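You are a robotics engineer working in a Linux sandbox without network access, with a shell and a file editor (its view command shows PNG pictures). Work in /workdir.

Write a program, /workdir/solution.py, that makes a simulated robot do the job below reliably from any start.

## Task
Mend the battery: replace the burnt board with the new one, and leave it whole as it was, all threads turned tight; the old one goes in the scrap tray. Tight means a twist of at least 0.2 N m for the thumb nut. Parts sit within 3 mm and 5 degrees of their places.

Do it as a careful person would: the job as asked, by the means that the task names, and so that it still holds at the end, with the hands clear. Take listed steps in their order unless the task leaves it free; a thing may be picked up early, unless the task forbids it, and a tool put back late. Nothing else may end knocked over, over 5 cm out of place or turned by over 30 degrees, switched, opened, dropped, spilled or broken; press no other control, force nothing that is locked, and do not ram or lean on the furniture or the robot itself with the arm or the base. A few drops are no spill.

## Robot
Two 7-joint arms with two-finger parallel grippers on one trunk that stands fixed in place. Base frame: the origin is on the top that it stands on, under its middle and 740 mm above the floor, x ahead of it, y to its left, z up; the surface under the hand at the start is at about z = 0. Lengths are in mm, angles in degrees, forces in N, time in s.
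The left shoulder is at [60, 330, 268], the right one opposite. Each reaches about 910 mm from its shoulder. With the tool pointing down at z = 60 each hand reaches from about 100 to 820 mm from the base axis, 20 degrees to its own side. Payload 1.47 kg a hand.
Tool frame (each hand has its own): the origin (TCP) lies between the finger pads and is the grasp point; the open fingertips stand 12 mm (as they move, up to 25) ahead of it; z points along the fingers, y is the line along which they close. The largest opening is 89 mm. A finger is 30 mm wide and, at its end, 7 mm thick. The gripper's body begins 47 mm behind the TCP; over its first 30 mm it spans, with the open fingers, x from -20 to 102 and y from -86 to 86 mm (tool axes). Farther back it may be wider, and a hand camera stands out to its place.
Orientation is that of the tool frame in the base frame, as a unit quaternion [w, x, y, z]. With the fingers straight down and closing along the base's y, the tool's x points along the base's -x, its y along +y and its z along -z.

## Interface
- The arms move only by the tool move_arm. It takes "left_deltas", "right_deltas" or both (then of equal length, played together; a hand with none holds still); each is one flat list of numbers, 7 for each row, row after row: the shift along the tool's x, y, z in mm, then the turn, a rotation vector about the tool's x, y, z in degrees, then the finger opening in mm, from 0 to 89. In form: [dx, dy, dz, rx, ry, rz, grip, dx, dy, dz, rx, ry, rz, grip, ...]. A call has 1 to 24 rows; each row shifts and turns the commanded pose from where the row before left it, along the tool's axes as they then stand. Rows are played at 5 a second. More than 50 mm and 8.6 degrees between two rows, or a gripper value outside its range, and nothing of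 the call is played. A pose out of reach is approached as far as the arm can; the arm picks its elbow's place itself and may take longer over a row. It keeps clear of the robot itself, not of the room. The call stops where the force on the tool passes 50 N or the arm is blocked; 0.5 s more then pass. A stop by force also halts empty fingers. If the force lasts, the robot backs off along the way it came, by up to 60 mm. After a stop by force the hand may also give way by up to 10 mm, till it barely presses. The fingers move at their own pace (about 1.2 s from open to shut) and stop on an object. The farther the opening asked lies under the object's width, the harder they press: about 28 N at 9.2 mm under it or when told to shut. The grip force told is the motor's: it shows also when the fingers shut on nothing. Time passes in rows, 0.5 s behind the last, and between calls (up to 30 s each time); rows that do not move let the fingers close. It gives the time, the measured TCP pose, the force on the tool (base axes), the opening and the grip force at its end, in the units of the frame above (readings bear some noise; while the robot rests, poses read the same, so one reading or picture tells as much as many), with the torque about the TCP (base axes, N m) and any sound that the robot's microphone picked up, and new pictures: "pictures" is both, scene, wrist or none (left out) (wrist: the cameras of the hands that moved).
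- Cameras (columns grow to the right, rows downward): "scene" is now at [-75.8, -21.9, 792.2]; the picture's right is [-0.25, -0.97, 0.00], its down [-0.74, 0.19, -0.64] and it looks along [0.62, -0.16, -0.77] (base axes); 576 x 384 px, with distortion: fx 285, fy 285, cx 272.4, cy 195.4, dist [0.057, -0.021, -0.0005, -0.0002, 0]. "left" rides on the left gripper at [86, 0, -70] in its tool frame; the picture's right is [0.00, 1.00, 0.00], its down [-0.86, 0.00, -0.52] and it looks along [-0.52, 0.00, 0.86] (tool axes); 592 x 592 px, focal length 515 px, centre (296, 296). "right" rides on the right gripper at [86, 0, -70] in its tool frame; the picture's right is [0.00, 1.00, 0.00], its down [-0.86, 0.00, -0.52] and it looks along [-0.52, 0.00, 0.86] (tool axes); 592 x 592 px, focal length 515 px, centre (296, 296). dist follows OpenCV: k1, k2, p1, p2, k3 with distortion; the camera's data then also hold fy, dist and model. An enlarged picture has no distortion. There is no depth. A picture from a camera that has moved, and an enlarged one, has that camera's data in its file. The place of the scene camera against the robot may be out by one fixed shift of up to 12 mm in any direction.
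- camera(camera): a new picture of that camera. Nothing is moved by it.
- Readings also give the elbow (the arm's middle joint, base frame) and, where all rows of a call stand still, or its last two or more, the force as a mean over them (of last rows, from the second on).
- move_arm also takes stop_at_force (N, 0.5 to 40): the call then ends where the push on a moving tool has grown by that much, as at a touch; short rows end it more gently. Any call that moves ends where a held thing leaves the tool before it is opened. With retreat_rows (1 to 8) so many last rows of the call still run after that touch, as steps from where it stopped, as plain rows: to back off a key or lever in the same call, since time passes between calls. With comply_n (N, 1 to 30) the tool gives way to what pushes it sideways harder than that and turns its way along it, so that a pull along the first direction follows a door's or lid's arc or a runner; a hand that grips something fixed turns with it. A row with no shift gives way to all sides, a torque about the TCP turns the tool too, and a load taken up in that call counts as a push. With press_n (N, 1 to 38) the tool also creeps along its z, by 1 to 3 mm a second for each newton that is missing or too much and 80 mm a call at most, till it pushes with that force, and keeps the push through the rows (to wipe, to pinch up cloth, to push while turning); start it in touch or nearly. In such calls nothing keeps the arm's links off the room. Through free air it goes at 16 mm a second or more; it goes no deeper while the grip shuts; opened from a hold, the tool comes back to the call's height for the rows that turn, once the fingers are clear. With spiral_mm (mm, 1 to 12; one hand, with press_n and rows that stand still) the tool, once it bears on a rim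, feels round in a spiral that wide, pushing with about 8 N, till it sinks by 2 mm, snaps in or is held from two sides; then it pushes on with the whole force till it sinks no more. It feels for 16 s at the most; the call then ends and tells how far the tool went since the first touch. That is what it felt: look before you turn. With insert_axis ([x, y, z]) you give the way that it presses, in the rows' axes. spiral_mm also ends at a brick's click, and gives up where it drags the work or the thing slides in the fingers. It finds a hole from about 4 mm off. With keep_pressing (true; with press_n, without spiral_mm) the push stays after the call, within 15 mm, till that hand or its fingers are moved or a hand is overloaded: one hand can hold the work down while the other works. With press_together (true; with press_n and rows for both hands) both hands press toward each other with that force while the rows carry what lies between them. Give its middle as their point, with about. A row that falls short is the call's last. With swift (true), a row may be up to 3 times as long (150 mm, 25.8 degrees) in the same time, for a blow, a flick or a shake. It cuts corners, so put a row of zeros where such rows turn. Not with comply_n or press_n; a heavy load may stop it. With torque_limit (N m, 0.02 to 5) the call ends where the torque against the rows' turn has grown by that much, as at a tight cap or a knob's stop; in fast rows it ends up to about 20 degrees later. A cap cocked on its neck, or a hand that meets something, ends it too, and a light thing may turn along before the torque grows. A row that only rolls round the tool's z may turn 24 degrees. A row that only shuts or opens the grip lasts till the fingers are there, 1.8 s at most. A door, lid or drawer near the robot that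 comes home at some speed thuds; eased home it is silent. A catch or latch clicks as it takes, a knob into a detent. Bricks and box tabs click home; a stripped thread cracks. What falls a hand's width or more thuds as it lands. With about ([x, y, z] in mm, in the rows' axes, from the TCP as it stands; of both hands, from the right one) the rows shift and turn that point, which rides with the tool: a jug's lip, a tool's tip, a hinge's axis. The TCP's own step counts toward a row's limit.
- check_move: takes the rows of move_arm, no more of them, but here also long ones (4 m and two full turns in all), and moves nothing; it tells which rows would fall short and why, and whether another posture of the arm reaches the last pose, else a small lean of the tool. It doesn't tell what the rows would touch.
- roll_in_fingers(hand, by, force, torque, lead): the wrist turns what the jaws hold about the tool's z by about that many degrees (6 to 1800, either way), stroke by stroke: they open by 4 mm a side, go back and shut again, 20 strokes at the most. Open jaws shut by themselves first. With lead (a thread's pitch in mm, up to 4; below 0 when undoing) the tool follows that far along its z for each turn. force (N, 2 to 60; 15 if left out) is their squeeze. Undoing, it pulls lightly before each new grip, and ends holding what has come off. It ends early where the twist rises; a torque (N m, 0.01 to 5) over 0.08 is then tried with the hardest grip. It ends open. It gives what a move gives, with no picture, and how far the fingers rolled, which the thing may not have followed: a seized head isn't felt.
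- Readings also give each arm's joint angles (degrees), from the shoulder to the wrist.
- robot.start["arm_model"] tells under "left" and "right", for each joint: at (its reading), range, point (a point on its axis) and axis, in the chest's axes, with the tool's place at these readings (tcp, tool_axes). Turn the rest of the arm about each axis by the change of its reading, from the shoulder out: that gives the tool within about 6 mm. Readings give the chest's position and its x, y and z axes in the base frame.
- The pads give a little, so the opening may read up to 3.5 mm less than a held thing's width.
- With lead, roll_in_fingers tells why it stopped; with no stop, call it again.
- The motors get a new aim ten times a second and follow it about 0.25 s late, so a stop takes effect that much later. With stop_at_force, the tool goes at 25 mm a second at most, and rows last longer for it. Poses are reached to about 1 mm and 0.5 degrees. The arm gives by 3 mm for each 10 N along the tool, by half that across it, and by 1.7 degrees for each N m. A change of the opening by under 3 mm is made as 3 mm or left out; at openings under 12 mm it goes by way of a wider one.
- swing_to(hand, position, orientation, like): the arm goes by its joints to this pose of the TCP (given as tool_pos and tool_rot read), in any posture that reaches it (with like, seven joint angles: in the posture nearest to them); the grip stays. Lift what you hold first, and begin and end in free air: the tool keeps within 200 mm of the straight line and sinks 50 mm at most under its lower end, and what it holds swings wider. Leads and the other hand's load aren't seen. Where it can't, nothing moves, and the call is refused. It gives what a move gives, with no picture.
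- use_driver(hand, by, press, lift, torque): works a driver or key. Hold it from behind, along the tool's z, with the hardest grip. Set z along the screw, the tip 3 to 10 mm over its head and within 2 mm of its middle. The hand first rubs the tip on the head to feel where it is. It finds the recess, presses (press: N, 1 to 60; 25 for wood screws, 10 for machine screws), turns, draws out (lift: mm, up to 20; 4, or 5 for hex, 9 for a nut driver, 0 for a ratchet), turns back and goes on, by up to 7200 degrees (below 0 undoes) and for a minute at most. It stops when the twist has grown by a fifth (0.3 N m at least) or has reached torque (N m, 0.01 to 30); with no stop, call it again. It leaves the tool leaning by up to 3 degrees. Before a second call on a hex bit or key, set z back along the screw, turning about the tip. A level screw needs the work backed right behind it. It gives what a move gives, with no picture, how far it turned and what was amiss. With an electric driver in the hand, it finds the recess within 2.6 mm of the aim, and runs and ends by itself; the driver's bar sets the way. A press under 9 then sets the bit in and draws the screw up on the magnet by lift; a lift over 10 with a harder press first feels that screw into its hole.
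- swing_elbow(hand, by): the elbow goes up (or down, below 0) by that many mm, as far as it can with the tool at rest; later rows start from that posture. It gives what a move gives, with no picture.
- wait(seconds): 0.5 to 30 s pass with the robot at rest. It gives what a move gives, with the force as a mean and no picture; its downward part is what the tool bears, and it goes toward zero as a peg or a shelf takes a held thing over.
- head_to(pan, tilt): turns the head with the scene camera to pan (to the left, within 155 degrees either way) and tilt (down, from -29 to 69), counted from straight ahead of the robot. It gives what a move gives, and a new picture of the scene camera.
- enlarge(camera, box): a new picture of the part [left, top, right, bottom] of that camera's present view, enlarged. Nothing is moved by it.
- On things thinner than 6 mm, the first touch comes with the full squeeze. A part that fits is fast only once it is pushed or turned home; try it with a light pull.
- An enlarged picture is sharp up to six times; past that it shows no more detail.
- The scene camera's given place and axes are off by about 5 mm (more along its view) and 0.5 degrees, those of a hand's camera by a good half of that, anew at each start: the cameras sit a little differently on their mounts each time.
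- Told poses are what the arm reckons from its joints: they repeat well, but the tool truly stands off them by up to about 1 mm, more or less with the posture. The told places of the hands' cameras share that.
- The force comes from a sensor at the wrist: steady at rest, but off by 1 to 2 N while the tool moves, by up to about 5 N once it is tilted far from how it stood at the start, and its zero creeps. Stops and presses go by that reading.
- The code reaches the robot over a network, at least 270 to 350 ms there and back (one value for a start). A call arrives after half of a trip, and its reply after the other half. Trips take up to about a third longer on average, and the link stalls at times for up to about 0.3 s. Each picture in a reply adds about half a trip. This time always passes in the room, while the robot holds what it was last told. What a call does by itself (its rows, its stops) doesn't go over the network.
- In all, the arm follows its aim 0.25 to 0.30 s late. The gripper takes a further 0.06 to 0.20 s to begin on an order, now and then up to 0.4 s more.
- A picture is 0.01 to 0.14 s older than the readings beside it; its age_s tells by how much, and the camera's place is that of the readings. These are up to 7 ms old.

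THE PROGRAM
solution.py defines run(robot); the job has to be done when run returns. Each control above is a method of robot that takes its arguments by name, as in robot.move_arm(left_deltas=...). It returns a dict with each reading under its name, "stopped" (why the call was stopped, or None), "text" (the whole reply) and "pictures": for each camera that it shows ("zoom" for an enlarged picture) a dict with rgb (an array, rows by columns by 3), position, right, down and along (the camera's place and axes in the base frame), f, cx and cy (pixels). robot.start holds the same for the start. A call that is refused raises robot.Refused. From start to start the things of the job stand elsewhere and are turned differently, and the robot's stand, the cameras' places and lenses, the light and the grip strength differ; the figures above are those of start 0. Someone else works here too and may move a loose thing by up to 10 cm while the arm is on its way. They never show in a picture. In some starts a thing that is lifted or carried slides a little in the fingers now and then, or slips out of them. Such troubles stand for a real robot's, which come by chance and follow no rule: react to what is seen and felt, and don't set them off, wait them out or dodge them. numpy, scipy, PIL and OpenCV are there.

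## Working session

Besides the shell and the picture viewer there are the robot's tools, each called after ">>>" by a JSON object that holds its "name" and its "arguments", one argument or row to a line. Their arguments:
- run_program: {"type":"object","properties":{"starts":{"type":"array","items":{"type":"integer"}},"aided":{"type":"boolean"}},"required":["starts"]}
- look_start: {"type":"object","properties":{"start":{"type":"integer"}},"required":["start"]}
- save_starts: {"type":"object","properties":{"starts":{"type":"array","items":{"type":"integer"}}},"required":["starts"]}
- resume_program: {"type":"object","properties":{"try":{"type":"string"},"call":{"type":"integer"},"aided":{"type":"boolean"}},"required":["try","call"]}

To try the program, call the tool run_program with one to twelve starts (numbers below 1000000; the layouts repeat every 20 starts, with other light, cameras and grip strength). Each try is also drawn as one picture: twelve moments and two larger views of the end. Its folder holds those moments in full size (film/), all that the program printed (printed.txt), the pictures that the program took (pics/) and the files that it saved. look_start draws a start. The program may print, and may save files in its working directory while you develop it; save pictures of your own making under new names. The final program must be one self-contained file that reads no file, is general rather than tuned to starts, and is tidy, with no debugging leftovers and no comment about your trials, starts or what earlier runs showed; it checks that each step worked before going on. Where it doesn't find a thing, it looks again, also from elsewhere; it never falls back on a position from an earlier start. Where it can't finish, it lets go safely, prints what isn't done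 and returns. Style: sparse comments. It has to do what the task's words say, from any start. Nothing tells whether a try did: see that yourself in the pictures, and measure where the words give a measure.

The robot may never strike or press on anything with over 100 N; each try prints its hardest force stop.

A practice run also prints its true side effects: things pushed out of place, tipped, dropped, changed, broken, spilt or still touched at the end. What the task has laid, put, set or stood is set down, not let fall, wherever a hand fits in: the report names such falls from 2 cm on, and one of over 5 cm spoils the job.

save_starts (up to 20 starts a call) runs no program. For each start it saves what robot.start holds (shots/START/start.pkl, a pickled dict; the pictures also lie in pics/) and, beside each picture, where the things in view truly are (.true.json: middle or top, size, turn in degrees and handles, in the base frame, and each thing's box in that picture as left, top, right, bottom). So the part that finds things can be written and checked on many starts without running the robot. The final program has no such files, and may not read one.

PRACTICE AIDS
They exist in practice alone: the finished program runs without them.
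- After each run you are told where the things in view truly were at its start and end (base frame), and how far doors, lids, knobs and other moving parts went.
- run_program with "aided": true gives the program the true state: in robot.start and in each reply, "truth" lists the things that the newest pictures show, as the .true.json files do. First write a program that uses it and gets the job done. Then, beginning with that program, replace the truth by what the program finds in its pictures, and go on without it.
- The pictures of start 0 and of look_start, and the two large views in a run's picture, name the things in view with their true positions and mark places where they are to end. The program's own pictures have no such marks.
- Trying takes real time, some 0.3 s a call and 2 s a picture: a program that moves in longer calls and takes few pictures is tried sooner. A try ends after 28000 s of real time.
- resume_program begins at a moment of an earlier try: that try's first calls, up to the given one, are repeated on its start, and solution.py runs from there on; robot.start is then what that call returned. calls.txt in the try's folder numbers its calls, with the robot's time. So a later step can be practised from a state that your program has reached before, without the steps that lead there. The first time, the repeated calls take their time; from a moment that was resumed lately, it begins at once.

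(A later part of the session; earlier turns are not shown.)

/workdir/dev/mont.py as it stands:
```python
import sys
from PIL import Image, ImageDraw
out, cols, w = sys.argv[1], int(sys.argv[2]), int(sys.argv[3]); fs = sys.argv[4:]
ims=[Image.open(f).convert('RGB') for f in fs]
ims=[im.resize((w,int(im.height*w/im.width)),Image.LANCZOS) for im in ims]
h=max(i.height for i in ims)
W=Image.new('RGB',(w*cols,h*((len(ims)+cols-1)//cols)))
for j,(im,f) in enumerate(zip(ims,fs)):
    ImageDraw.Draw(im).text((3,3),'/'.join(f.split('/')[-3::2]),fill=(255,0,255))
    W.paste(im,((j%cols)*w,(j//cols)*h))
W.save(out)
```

View /workdir/tmp/a.png

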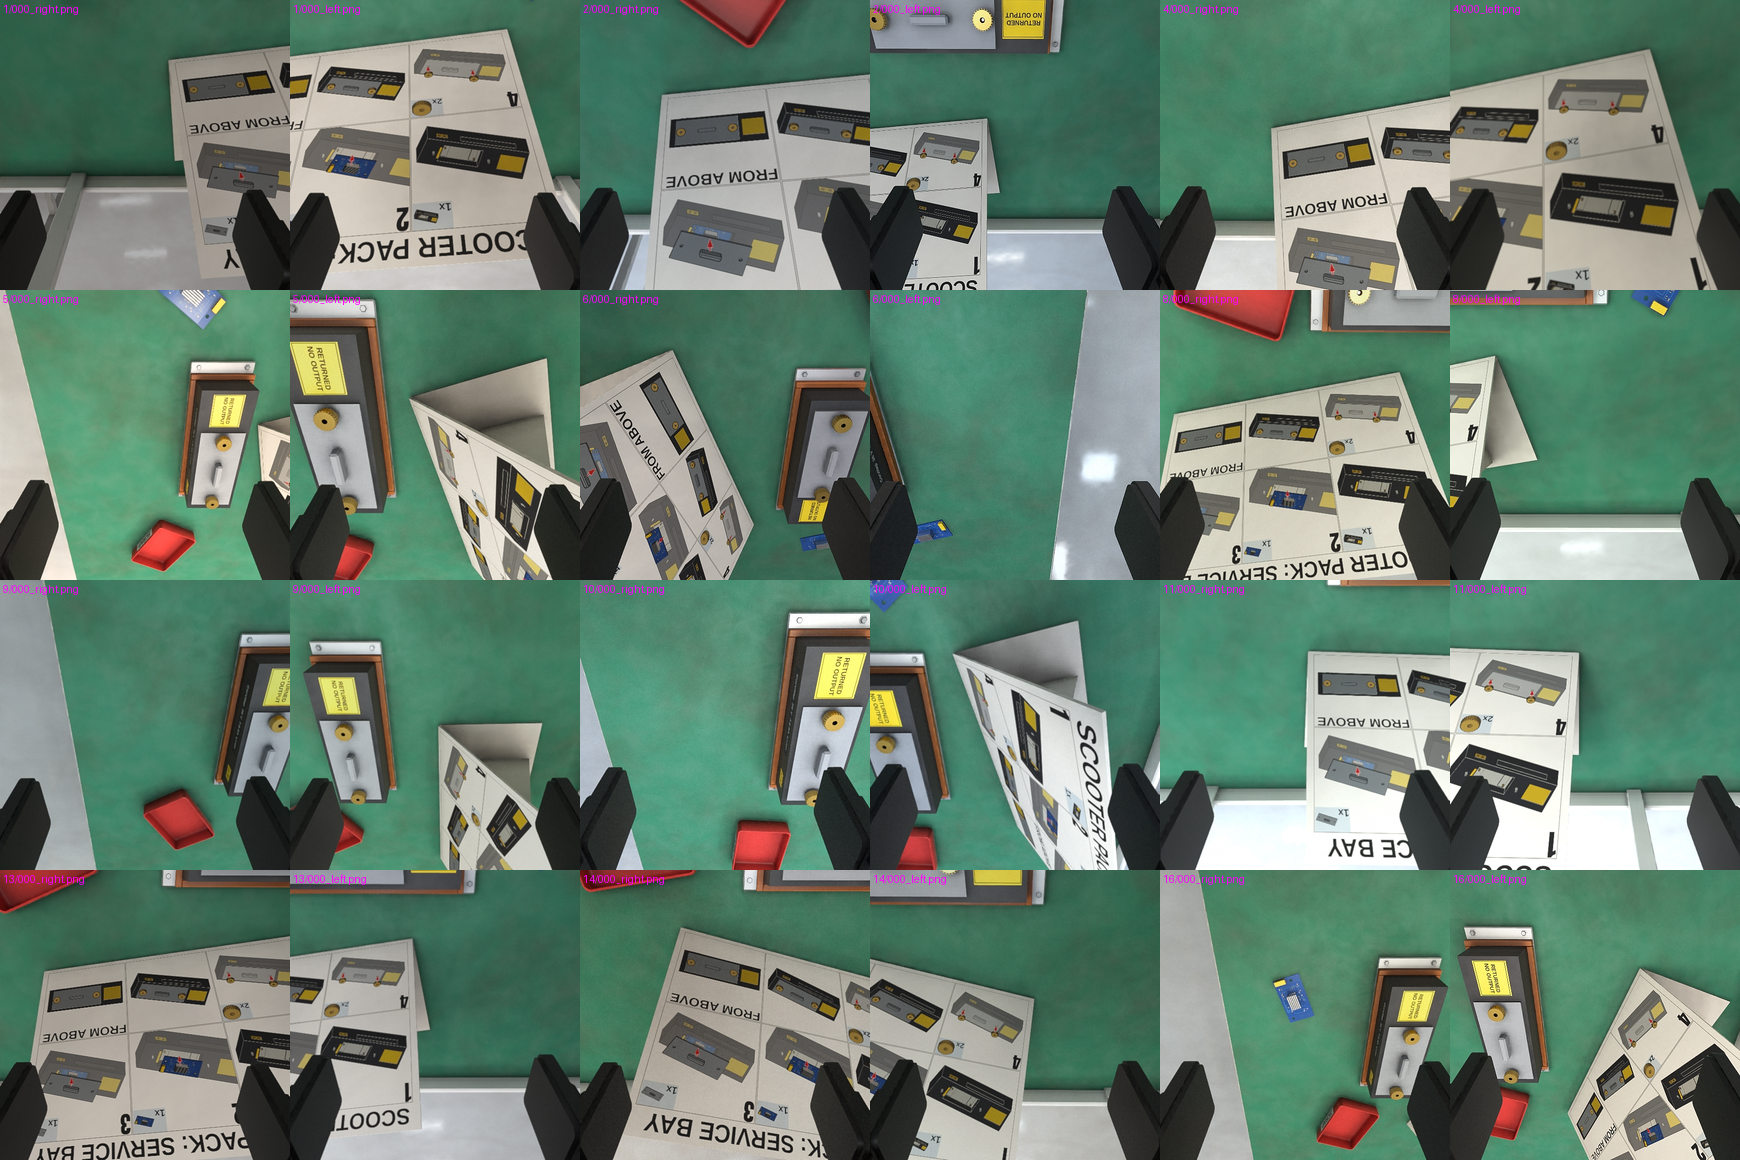

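```bash
cd /workdir; ls; ls dev runs; cat dev/a_geom.py dev/b_arm.py dev/spy.py
```

```text
dev
pics
runs
shots
solution.py
start0
tmp
dev:
a_geom.py
b_arm.py
lib0.py
mont.py
ortho.py
p1.py
p2.py
p3.py
p4.py
p5.py
p6.py
p7.py
p8.py
p9.py
show.sh
spy.py

runs:
002_start1
003_start1
004_start3
005_start3
006_start3
007_start3
008_start3
009_start0
009_start12
009_start4
010_start3
011_start23
011_start42
012_start23
012_start42
012_start68
012_start95
"""Replace the burnt board of the scooter pack and close the pack again."""
import itertools

import cv2
import numpy as np
from scipy.optimize import least_squares
from scipy.spatial.transform import Rotation

X, Y, Z = np.eye(3)


class Trouble(Exception):
    """A step cannot be finished."""


class Slipped(Trouble):
    """The held thing has left the fingers."""


# ---------------------------------------------------------------- geometry

def pose(p=(0, 0, 0), turn=(0, 0, 0)):
    """Rigid transform from a shift in mm and a rotation vector in degrees."""
    T = np.eye(4)
    T[:3, :3] = Rotation.from_rotvec(np.array(turn, float), degrees=True).as_matrix()
    T[:3, 3] = p
    return T


def flat(x, y, z, yaw):
    return pose((x, y, z), (0, 0, yaw))


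def inv(T):
    return np.linalg.inv(T)


def apply(T, points):
    return np.asarray(points) @ T[:3, :3].T + T[:3, 3]


def raised(T, dz):
    return pose((0, 0, dz)) @ T


def at_height(T, z):
    return raised(T, z - T[2, 3])


def turn_of(T):
    return Rotation.from_matrix(T[:3, :3]).as_rotvec(degrees=True)


def yaw_of(T):
    return np.degrees(np.arctan2(T[1, 0], T[0, 0]))


def tilt_of(T):
    return np.degrees(np.arccos(min(1.0, abs(T[2, 2]))))


def wrap(angle):
    return (angle + 180) % 360 - 180


def norm(v):
    return np.linalg.norm(v, axis=-1)


def unit(v):
    return v / norm(v)[..., None]


def apart(A, B):
    """Distance and angle between two poses."""
    D = inv(A) @ B
    return norm(D[:3, 3]), norm(turn_of(D))


def line(A, B, step=40.0, turn=8.0):
    """Poses on the straight way from A (left out) to B."""
    spin = turn_of(inv(A) @ B)
    n = int(max(1, np.ceil(norm(B[:3, 3] - A[:3, 3]) / step), np.ceil(norm(spin) / turn)))
    poses = []
    for t in np.arange(1, n + 1) / n:
        T = A @ pose(turn=spin * t)
        T[:3, 3] = A[:3, 3] + t * (B[:3, 3] - A[:3, 3])
        poses.append(T)
    return poses


def lattice(xs, ys, zs):
    return np.array(list(itertools.product(xs, ys, zs)), float)


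# ---------------------------------------------------------------- arms

TIP = 24.5            # fingertips ahead of the TCP at a narrow opening
FINGER_HALF = 15.0
WRIST_BACK, WRIST_OFFSET = 247.0, 76.0
REACH = (140.0, 643.0)  # shoulder to wrist centre
DOWN = pose(turn=(180, 0, 0))


def grip_pose(turn, height, lean=0.0):
    """Tool pose in a thing's frame, with the fingers' lowest edge at this height."""
    corner = FINGER_HALF * np.sin(np.radians(lean))
    return (pose(turn=(0, 0, turn)) @ pose((corner, 0, height + abs(corner))) @ DOWN
            @ pose(turn=(0, lean, 0)) @ pose((0, 0, -TIP)))


class Arm:
    def __init__(self, robot, side):
        self.robot, self.side = robot, side
        self.sign = 1 if side == "left" else -1
        self.shoulder = np.add(robot.start["chest position"], robot.start["arm_model"][side]["point"][0])
        self.mount = np.eye(4)
        self.read(robot.start)
        self.aim, self.opening = self.tool, min(self.gap, 89.0)

    def read(self, reply):
        w, x, y, z = reply[self.side + "_tool_rot"]
        self.tool = pose(reply[self.side + "_tool_pos"], Rotation.from_quat([x, y, z, w]).as_rotvec(degrees=True))
        self.force = np.array(reply[self.side + "_force"])
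        self.twist = reply[self.side + "_moment"][2]
        self.gap = reply[self.side + "_finger_gap"]
        self.joints = reply[self.side + "_joint angles"]
        self.text = reply["text"]

    def outward(self, p, axis):
        v = p - WRIST_BACK * axis - self.shoulder
        return unit(v - (v @ axis) * axis)

    def wrist(self, T):
        return T[:3, 3] - WRIST_BACK * T[:3, 2] - WRIST_OFFSET * self.outward(T[:3, 3], T[:3, 2])

    def stretch(self, T):
        return norm(self.wrist(T) - self.shoulder)

    def roll(self, T):
        """Angle of the last joint about the tool's z, with the elbow up."""
        out = self.outward(T[:3, 3], T[:3, 2])
        return np.degrees(np.arctan2(np.cross(out, T[:3, 0]) @ T[:3, 2], out @ T[:3, 0]))

    def present_roll(self):
        joint = -self.sign * self.joints[6]
        return joint + wrap(self.roll(self.aim) - joint)

    def posed(self, p, roll, axis=-Z):
        p = np.asarray(p, float)
        out = self.outward(p, axis)
        T = pose(p)
        T[:3, :3] = np.column_stack([out, np.cross(axis, out), axis])
        return T @ pose(turn=(0, 0, roll))

    def rows(self, poses, openings=None):
        rows, last = [], self.aim
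        for T, opening in zip(poses, openings or itertools.repeat(self.opening)):
            D = inv(last) @ T
            rows += [*D[:3, 3], *turn_of(D), opening]
            last = T
        return {self.side + "_deltas": [round(float(v), 4) for v in rows]}

    def can_follow(self, poses):
        picks = np.unique(np.linspace(0, len(poses) - 1, 24).round().astype(int))
        try:
            return "fall short" not in self.robot.check_move(**self.rows([poses[i] for i in picks]))["text"]
        except self.robot.Refused:
            return False

    def play(self, poses, openings=None, **options):
        """Follow the poses, one a row. Returns why the arm stopped early, or None."""
        for i in range(0, len(poses), 24):
            part = poses[i:i + 24]
            reply = self.robot.move_arm(**self.rows(part, openings and openings[i:]), **options)
            self.read(reply)
            if openings:
                self.opening = openings[i + len(part) - 1]
            stopped = reply["stopped"]
            if not stopped and "out of reach" in self.text and apart(self.tool, part[-1])[0] > 4:
                stopped = "out of reach"
            if stopped:
                self.aim = self.tool
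                return stopped
            self.aim = part[-1]
        return None

    def go(self, T, step=40.0, **options):
        return self.play(line(self.aim, T, step), **options)

    def rest(self, rows=2):
        return self.play([self.aim] * rows)

    def fingers(self, opening):
        self.opening = opening
        return self.rest(1)

    def align(self, T):
        """Reach T as exactly as the arm can. For free air only."""
        stopped = self.play(line(self.aim, T, 20.0) + [T, T])
        for _ in range(3):
            off, turned = apart(self.tool, T)
            if stopped or (off < 0.3 and turned < 0.25):
                break
            self.aim = self.tool
            stopped = self.play(line(self.aim, T) + [T, T])
        return stopped

    def spin(self, by, step=22.0, **options):
        n = int(np.ceil(abs(by) / step))
        return self.play([self.aim @ pose(turn=(0, 0, by * i / n)) for i in range(1, n + 1)], **options)

    def sweep(self, start, roll, goal, bend):
        """Free-air way that keeps the last joint within its range; bend 1 circles the shoulder."""
        a, b = start[:3, 3] - self.shoulder, goal[:3, 3] - self.shoulder
        bearing = np.arctan2(a[1], a[0])
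        swing = np.radians(wrap(np.degrees(np.arctan2(b[1], b[0]) - bearing)))
        poses, last = [], start
        for t in np.linspace(0, 1, 9)[1:]:
            straight = a + t * (b - a)
            radius, angle = (1 - t) * norm(a[:2]) + t * norm(b[:2]), bearing + t * swing
            circling = np.array([radius * np.cos(angle), radius * np.sin(angle), straight[2]])
            T = self.posed(self.shoulder + straight + bend * (circling - straight),
                           (1 - t) * roll + t * self.roll(goal), unit((1 - t) * start[:3, 2] + t * goal[:3, 2]))
            poses += line(last, T, 35.0)
            last = T
        return poses


_log = open("log.txt", "w")
np.set_printoptions(precision=2, suppress=True, linewidth=250)
def log(*a): _log.write(" ".join(str(x) for x in a) + "\n"); _log.flush()
class Spy:
    def __init__(s, robot):
        s._r = robot; s.start = robot.start; s.Refused = robot.Refused; s.n = 0; s.truth = robot.start.get("truth", []); s.last = None
    def __getattr__(s, name):
        def call(**k):
            s.n += 1
            r = getattr(s._r, name)(**k)
            s.truth = r.get("truth", s.truth)
            side = "left" if ("left_deltas" in k or k.get("hand") == "left" or k.get("camera") == "left") else "right"
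            opts = {a: b for a, b in k.items() if "deltas" not in a and a != "hand"}
            extra = " / ".join(l for l in r["text"].split("\n") if not l.startswith(("left_", "right_", "chest", "head pan", "clock", "left joints", "right joints", "stops so far")))
            extra = extra.replace("; the commanded pose now lies on the row's line, as far along as the tool got", "").replace("the force on the tool changed by as much as was asked", "TOUCH")
            t = ""
            if side + "_tool_pos" in r and name != "camera":
                w, x, y, z = r[side + "_tool_rot"]; R = Rotation.from_quat([x, y, z, w]).as_matrix()
                d = k.get(side + "_deltas", [])
                t = "t%.0f n%d g%s p%s yaw%.1f tilt%.1f q%s F%s Mz%.2f gap%.1f/%.0f" % (r["clock"], len(d) // 7, d[-1] if d else "", r[side + "_tool_pos"], np.degrees(np.arctan2(R[1, 0], R[0, 0])), tilt_of(R), [int(v) for v in r[side + "_joint angles"]], r[side + "_force"], r[side + "_moment"][2], r[side + "_finger_gap"], r[side + "_grip_force"])
            log("#%d %s %s %s %s %s" % (s.n, name[:5], side[0].upper(), opts or "", t.replace(", ", ","), extra[:260]))
            cur = {str((x["name"][:7], x["centre"], x["yaw"], x["tilt"])).replace(" ", "").replace(".0", "").replace("'", "") for x in s.truth if "centre" in x}
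            if s.last is not None and cur - s.last: log("      T", *sorted(cur - s.last))
            s.last = cur if s.last is None else cur | {c for c in s.last if c[:8] not in {d[:8] for d in cur}}
            return r
        return call
```

```bash
cd /workdir; cat solution.py | tail -220; ls runs/010_start3 runs/010_start3/pics | head -150; cat shots/0/pics/000_scene.true.json | head -120
```

```text
def wrap(angle):
    return (angle + 180) % 360 - 180


def norm(v):
    return np.linalg.norm(v, axis=-1)


def unit(v):
    return v / norm(v)[..., None]


def apart(A, B):
    """Distance and angle between two poses."""
    D = inv(A) @ B
    return norm(D[:3, 3]), norm(turn_of(D))


def line(A, B, step=40.0, turn=8.0):
    """Poses on the straight way from A (left out) to B."""
    spin = turn_of(inv(A) @ B)
    n = int(max(1, np.ceil(norm(B[:3, 3] - A[:3, 3]) / step), np.ceil(norm(spin) / turn)))
    poses = []
    for t in np.arange(1, n + 1) / n:
        T = A @ pose(turn=spin * t)
        T[:3, 3] = A[:3, 3] + t * (B[:3, 3] - A[:3, 3])
        poses.append(T)
    return poses


def lattice(xs, ys, zs):
    return np.array(list(itertools.product(xs, ys, zs)), float)


# ---------------------------------------------------------------- arms

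TIP = 24.5            # fingertips ahead of the TCP at a narrow opening
FINGER_HALF = 15.0
WRIST_BACK, WRIST_OFFSET = 247.0, 76.0
REACH = (140.0, 643.0)  # shoulder to wrist centre
DOWN = pose(turn=(180, 0, 0))


def grip_pose(turn, height, lean=0.0):
    """Tool pose in a thing's frame, with the fingers' lowest edge at this height."""
    corner = FINGER_HALF * np.sin(np.radians(lean))
    return (pose(turn=(0, 0, turn)) @ pose((corner, 0, height + abs(corner))) @ DOWN
            @ pose(turn=(0, lean, 0)) @ pose((0, 0, -TIP)))


class Arm:
    def __init__(self, robot, side):
        self.robot, self.side = robot, side
        self.sign = 1 if side == "left" else -1
        self.shoulder = np.add(robot.start["chest position"], robot.start["arm_model"][side]["point"][0])
        self.mount = np.eye(4)
        self.read(robot.start)
        self.aim, self.opening = self.tool, min(self.gap, 89.0)

    def read(self, reply):
        w, x, y, z = reply[self.side + "_tool_rot"]
        self.tool = pose(reply[self.side + "_tool_pos"], Rotation.from_quat([x, y, z, w]).as_rotvec(degrees=True))
        self.force = np.array(reply[self.side + "_force"])
        self.twist = reply[self.side + "_moment"][2]
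        self.gap = reply[self.side + "_finger_gap"]
        self.joints = reply[self.side + "_joint angles"]
        self.text = reply["text"]

    def outward(self, p, axis):
        v = p - WRIST_BACK * axis - self.shoulder
        return unit(v - (v @ axis) * axis)

    def wrist(self, T):
        return T[:3, 3] - WRIST_BACK * T[:3, 2] - WRIST_OFFSET * self.outward(T[:3, 3], T[:3, 2])

    def stretch(self, T):
        return norm(self.wrist(T) - self.shoulder)

    def roll(self, T):
        """Angle of the last joint about the tool's z, with the elbow up."""
        out = self.outward(T[:3, 3], T[:3, 2])
        return np.degrees(np.arctan2(np.cross(out, T[:3, 0]) @ T[:3, 2], out @ T[:3, 0]))

    def present_roll(self):
        joint = -self.sign * self.joints[6]
        return joint + wrap(self.roll(self.aim) - joint)

    def posed(self, p, roll, axis=-Z):
        p = np.asarray(p, float)
        out = self.outward(p, axis)
        T = pose(p)
        T[:3, :3] = np.column_stack([out, np.cross(axis, out), axis])
        return T @ pose(turn=(0, 0, roll))

    def rows(self, poses, openings=None):
        rows, last = [], self.aim
        for T, opening in zip(poses, openings or itertools.repeat(self.opening)):
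            D = inv(last) @ T
            rows += [*D[:3, 3], *turn_of(D), opening]
            last = T
        return {self.side + "_deltas": [round(float(v), 4) for v in rows]}

    def can_follow(self, poses):
        picks = np.unique(np.linspace(0, len(poses) - 1, 24).round().astype(int))
        try:
            return "fall short" not in self.robot.check_move(**self.rows([poses[i] for i in picks]))["text"]
        except self.robot.Refused:
            return False

    def play(self, poses, openings=None, **options):
        """Follow the poses, one a row. Returns why the arm stopped early, or None."""
        for i in range(0, len(poses), 24):
            part = poses[i:i + 24]
            reply = self.robot.move_arm(**self.rows(part, openings and openings[i:]), **options)
            self.read(reply)
            if openings:
                self.opening = openings[i + len(part) - 1]
            stopped = reply["stopped"]
            if not stopped and "out of reach" in self.text and apart(self.tool, part[-1])[0] > 4:
                stopped = "out of reach"
            if stopped:
                self.aim = self.tool
                return stopped
            self.aim = part[-1]
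        return None

    def go(self, T, step=40.0, **options):
        return self.play(line(self.aim, T, step), **options)

    def rest(self, rows=2):
        return self.play([self.aim] * rows)

    def fingers(self, opening):
        self.opening = opening
        return self.rest(1)

    def align(self, T):
        """Reach T as exactly as the arm can. For free air only."""
        stopped = self.play(line(self.aim, T, 20.0) + [T, T])
        for _ in range(3):
            off, turned = apart(self.tool, T)
            if stopped or (off < 0.3 and turned < 0.25):
                break
            self.aim = self.tool
            stopped = self.play(line(self.aim, T) + [T, T])
        return stopped

    def spin(self, by, step=22.0, **options):
        n = int(np.ceil(abs(by) / step))
        return self.play([self.aim @ pose(turn=(0, 0, by * i / n)) for i in range(1, n + 1)], **options)

    def sweep(self, start, roll, goal, bend):
        """Free-air way that keeps the last joint within its range; bend 1 circles the shoulder."""
        a, b = start[:3, 3] - self.shoulder, goal[:3, 3] - self.shoulder
        bearing = np.arctan2(a[1], a[0])
        swing = np.radians(wrap(np.degrees(np.arctan2(b[1], b[0]) - bearing)))
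        poses, last = [], start
        for t in np.linspace(0, 1, 9)[1:]:
            straight = a + t * (b - a)
            radius, angle = (1 - t) * norm(a[:2]) + t * norm(b[:2]), bearing + t * swing
            circling = np.array([radius * np.cos(angle), radius * np.sin(angle), straight[2]])
            T = self.posed(self.shoulder + straight + bend * (circling - straight),
                           (1 - t) * roll + t * self.roll(goal), unit((1 - t) * start[:3, 2] + t * goal[:3, 2]))
            poses += line(last, T, 35.0)
            last = T
        return poses


_log = open("log.txt", "w")
np.set_printoptions(precision=2, suppress=True, linewidth=250)
def log(*a): _log.write(" ".join(str(x) for x in a) + "\n"); _log.flush()
class Spy:
    def __init__(s, robot):
        s._r = robot; s.start = robot.start; s.Refused = robot.Refused; s.n = 0; s.truth = robot.start.get("truth", []); s.last = None
    def __getattr__(s, name):
        def call(**k):
            s.n += 1
            r = getattr(s._r, name)(**k)
            s.truth = r.get("truth", s.truth)
            side = "left" if ("left_deltas" in k or k.get("hand") == "left" or k.get("camera") == "left") else "right"
            opts = {a: b for a, b in k.items() if "deltas" not in a and a != "hand"}
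            extra = " / ".join(l for l in r["text"].split("\n") if not l.startswith(("left_", "right_", "chest", "head pan", "clock", "left joints", "right joints", "stops so far")))
            extra = extra.replace("; the commanded pose now lies on the row's line, as far along as the tool got", "").replace("the force on the tool changed by as much as was asked", "TOUCH")
            t = ""
            if side + "_tool_pos" in r and name != "camera":
                w, x, y, z = r[side + "_tool_rot"]; R = Rotation.from_quat([x, y, z, w]).as_matrix()
                d = k.get(side + "_deltas", [])
                t = "t%.0f n%d g%s p%s yaw%.1f tilt%.1f q%s F%s Mz%.2f gap%.1f/%.0f" % (r["clock"], len(d) // 7, d[-1] if d else "", r[side + "_tool_pos"], np.degrees(np.arctan2(R[1, 0], R[0, 0])), tilt_of(R), [int(v) for v in r[side + "_joint angles"]], r[side + "_force"], r[side + "_moment"][2], r[side + "_finger_gap"], r[side + "_grip_force"])
            log("#%d %s %s %s %s %s" % (s.n, name[:5], side[0].upper(), opts or "", t.replace(", ", ","), extra[:260]))
            cur = {str((x["name"][:7], x["centre"], x["yaw"], x["tilt"])).replace(" ", "").replace(".0", "").replace("'", "") for x in s.truth if "centre" in x}
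            if s.last is not None and cur - s.last: log("      T", *sorted(cur - s.last))
            s.last = cur if s.last is None else cur | {c for c in s.last if c[:8] not in {d[:8] for d in cur}}
            return r
        return call

def run(robot):
    robot = Spy(robot)
    L, R = Arm(robot, "left"), Arm(robot, "right")
    def tr(A, T, z=150):
        H = at_height(T, max(z, T[2,3]))
        A.play(A.sweep(A.aim, A.present_roll(), H, 0.5) + line(H, T) + [T])
    def roll(**k):
        R.read(robot.roll_in_fingers(hand="right", **k)); R.aim = R.tool; R.opening = R.gap; robot.camera(camera="right")
    tr(L, L.posed([330, 450, 380], 0), 380)
    R.opening = 38
    xy = [t["centre"][:2] for t in robot.truth if t["name"] == "thumb nut"]; xy.sort(key=lambda p: p[1]); xy = xy[0]
    at = lambda z, roll, dx=0: R.posed([xy[0] + dx, xy[1], z], roll)
    tr(R, at(98, 30))
    R.fingers(0)
    for k in range(10): R.spin(-2)
    R.spin(-40); R.fingers(35); R.go(at(98, -30))
    roll(by=120, force=60, torque=0.35, lead=1)
    roll(by=60, force=60, torque=0.6)
    R.go(at(98, 30)); R.fingers(0)
    for k in range(8): R.spin(-2)
    R.spin(-60); R.fingers(35)
    roll(by=-90, force=60, torque=0.6, lead=-1)
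    R.go(raised(R.aim, 40))
runs/010_start3:
calls.txt
film
film.png
log.txt
pics
printed.txt
solution.py

runs/010_start3/pics:
000_left.json
000_left.png
000_right.json
000_right.png
000_scene.json
000_scene.png
010_right.json
010_right.png
018_right.json
018_right.png
025_right.json
025_right.png
033_right.json
033_right.png
041_right.json
041_right.png
049_right.json
049_right.png
128_right.json
128_right.png
130_right.json
130_right.png
140_right.json
140_right.png
148_right.json
148_right.png
219_right.json
219_right.png
222_right.json
222_right.png
236_right.json
236_right.png
243_right.json
243_right.png
250_right.json
250_right.png
258_right.json
258_right.png
266_right.json
266_right.png
273_right.json
273_right.png
276_right.json
276_right.png
283_right.json
283_right.png
290_right.json
290_right.png
298_right.json
298_right.png
303_right.json
303_right.png
310_right.json
310_right.png
317_right.json
317_right.png
324_right.json
324_right.png
332_right.json
332_right.png
338_right.json
338_right.png
346_right.json
346_right.png
353_right.json
353_right.png
356_right.json
356_right.png
363_right.json
363_right.png
375_right.json
375_right.png
383_right.json
383_right.png
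391_right.json
391_right.png
399_right.json
399_right.png
405_right.json
405_right.png
412_right.json
412_right.png
{"time_s": 0.0, "things": [{"name": "new board", "centre": [386.0, -210.0, 8.0], "size": [96.0, 52.0, 16.0], "yaw": 16.0, "tilt": 0, "foot_top_z": [0.0, 16.0], "box": [284, 223, 313, 254]}, {"name": "service hatch", "centre": [570.0, -40.0, 79.0], "size": [170.0, 76.0, 21.0], "yaw": 0.0, "tilt": 0, "foot_top_z": [68.0, 89.0], "box": [218, 172, 250, 215]}, {"name": "thumb nut", "centre": [500.0, -40.0, 79.0], "size": [26.0, 26.0, 15.0], "yaw": 0.0, "tilt": 0, "foot_top_z": [72.0, 87.0], "box": [232, 202, 240, 210]}, {"name": "thumb nut", "centre": [640.0, -40.0, 79.0], "size": [26.0, 26.0, 15.0], "yaw": 0.0, "tilt": 0, "foot_top_z": [72.0, 87.0], "box": [226, 172, 233, 178]}, {"name": "scrap", "top": [873.0, -109.0, 4.0], "size": [154.0, 104.0], "yaw": 27.0}, {"name": "scooter pack", "centre": [540.0, -40.0, 44.0], "size": [260.0, 90.0, 72.0], "yaw": 0.0, "tilt": 0, "foot_top_z": [8.0, 80.0], "box": [216, 169, 258, 244]}, {"name": "leaflet", "centre": [661.0, 206.0, 133.0], "size": [420.0, 193.0, 265.0], "yaw": -16.0, "tilt": 0, "foot_top_z": [0.0, 265.0], "box": [79, 127, 196, 254]}]}
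```

```bash
cd /workdir; P=runs/010_start3/pics; python3 dev/mont.py tmp/m1.png 4 440 $P/010_right.png $P/018_right.png $P/025_right.png $P/033_right.png $P/041_right.png $P/049_right.png $P/128_right.png $P/130_right.png $P/140_right.png $P/148_right.png $P/222_right.png $P/236_right.png; python3 dev/mont.py tmp/m2.png 4 440 $P/243_right.png $P/250_right.png $P/258_right.png $P/266_right.png $P/273_right.png $P/276_right.png $P/283_right.png $P/290_right.png $P/298_right.png $P/303_right.png $P/310_right.png $P/317_right.png;  python3 dev/mont.py tmp/m3.png 4 440 $P/324_right.png $P/332_right.png $P/338_right.png $P/346_right.png $P/353_right.png $P/356_right.png $P/363_right.png $P/375_right.png $P/383_right.png $P/391_right.png $P/399_right.png $P/412_right.png; cat $P/010_right.json
```

```text
{"position": [321.1, -131.6, 330.1], "right": [-0.707, -0.7072, -0.0006], "down": [-0.606, 0.6054, 0.516], "along": [-0.3646, 0.3651, -0.8565], "f": 515.4, "cx": 296.0, "cy": 296.0, "age_s": 0.033}
```

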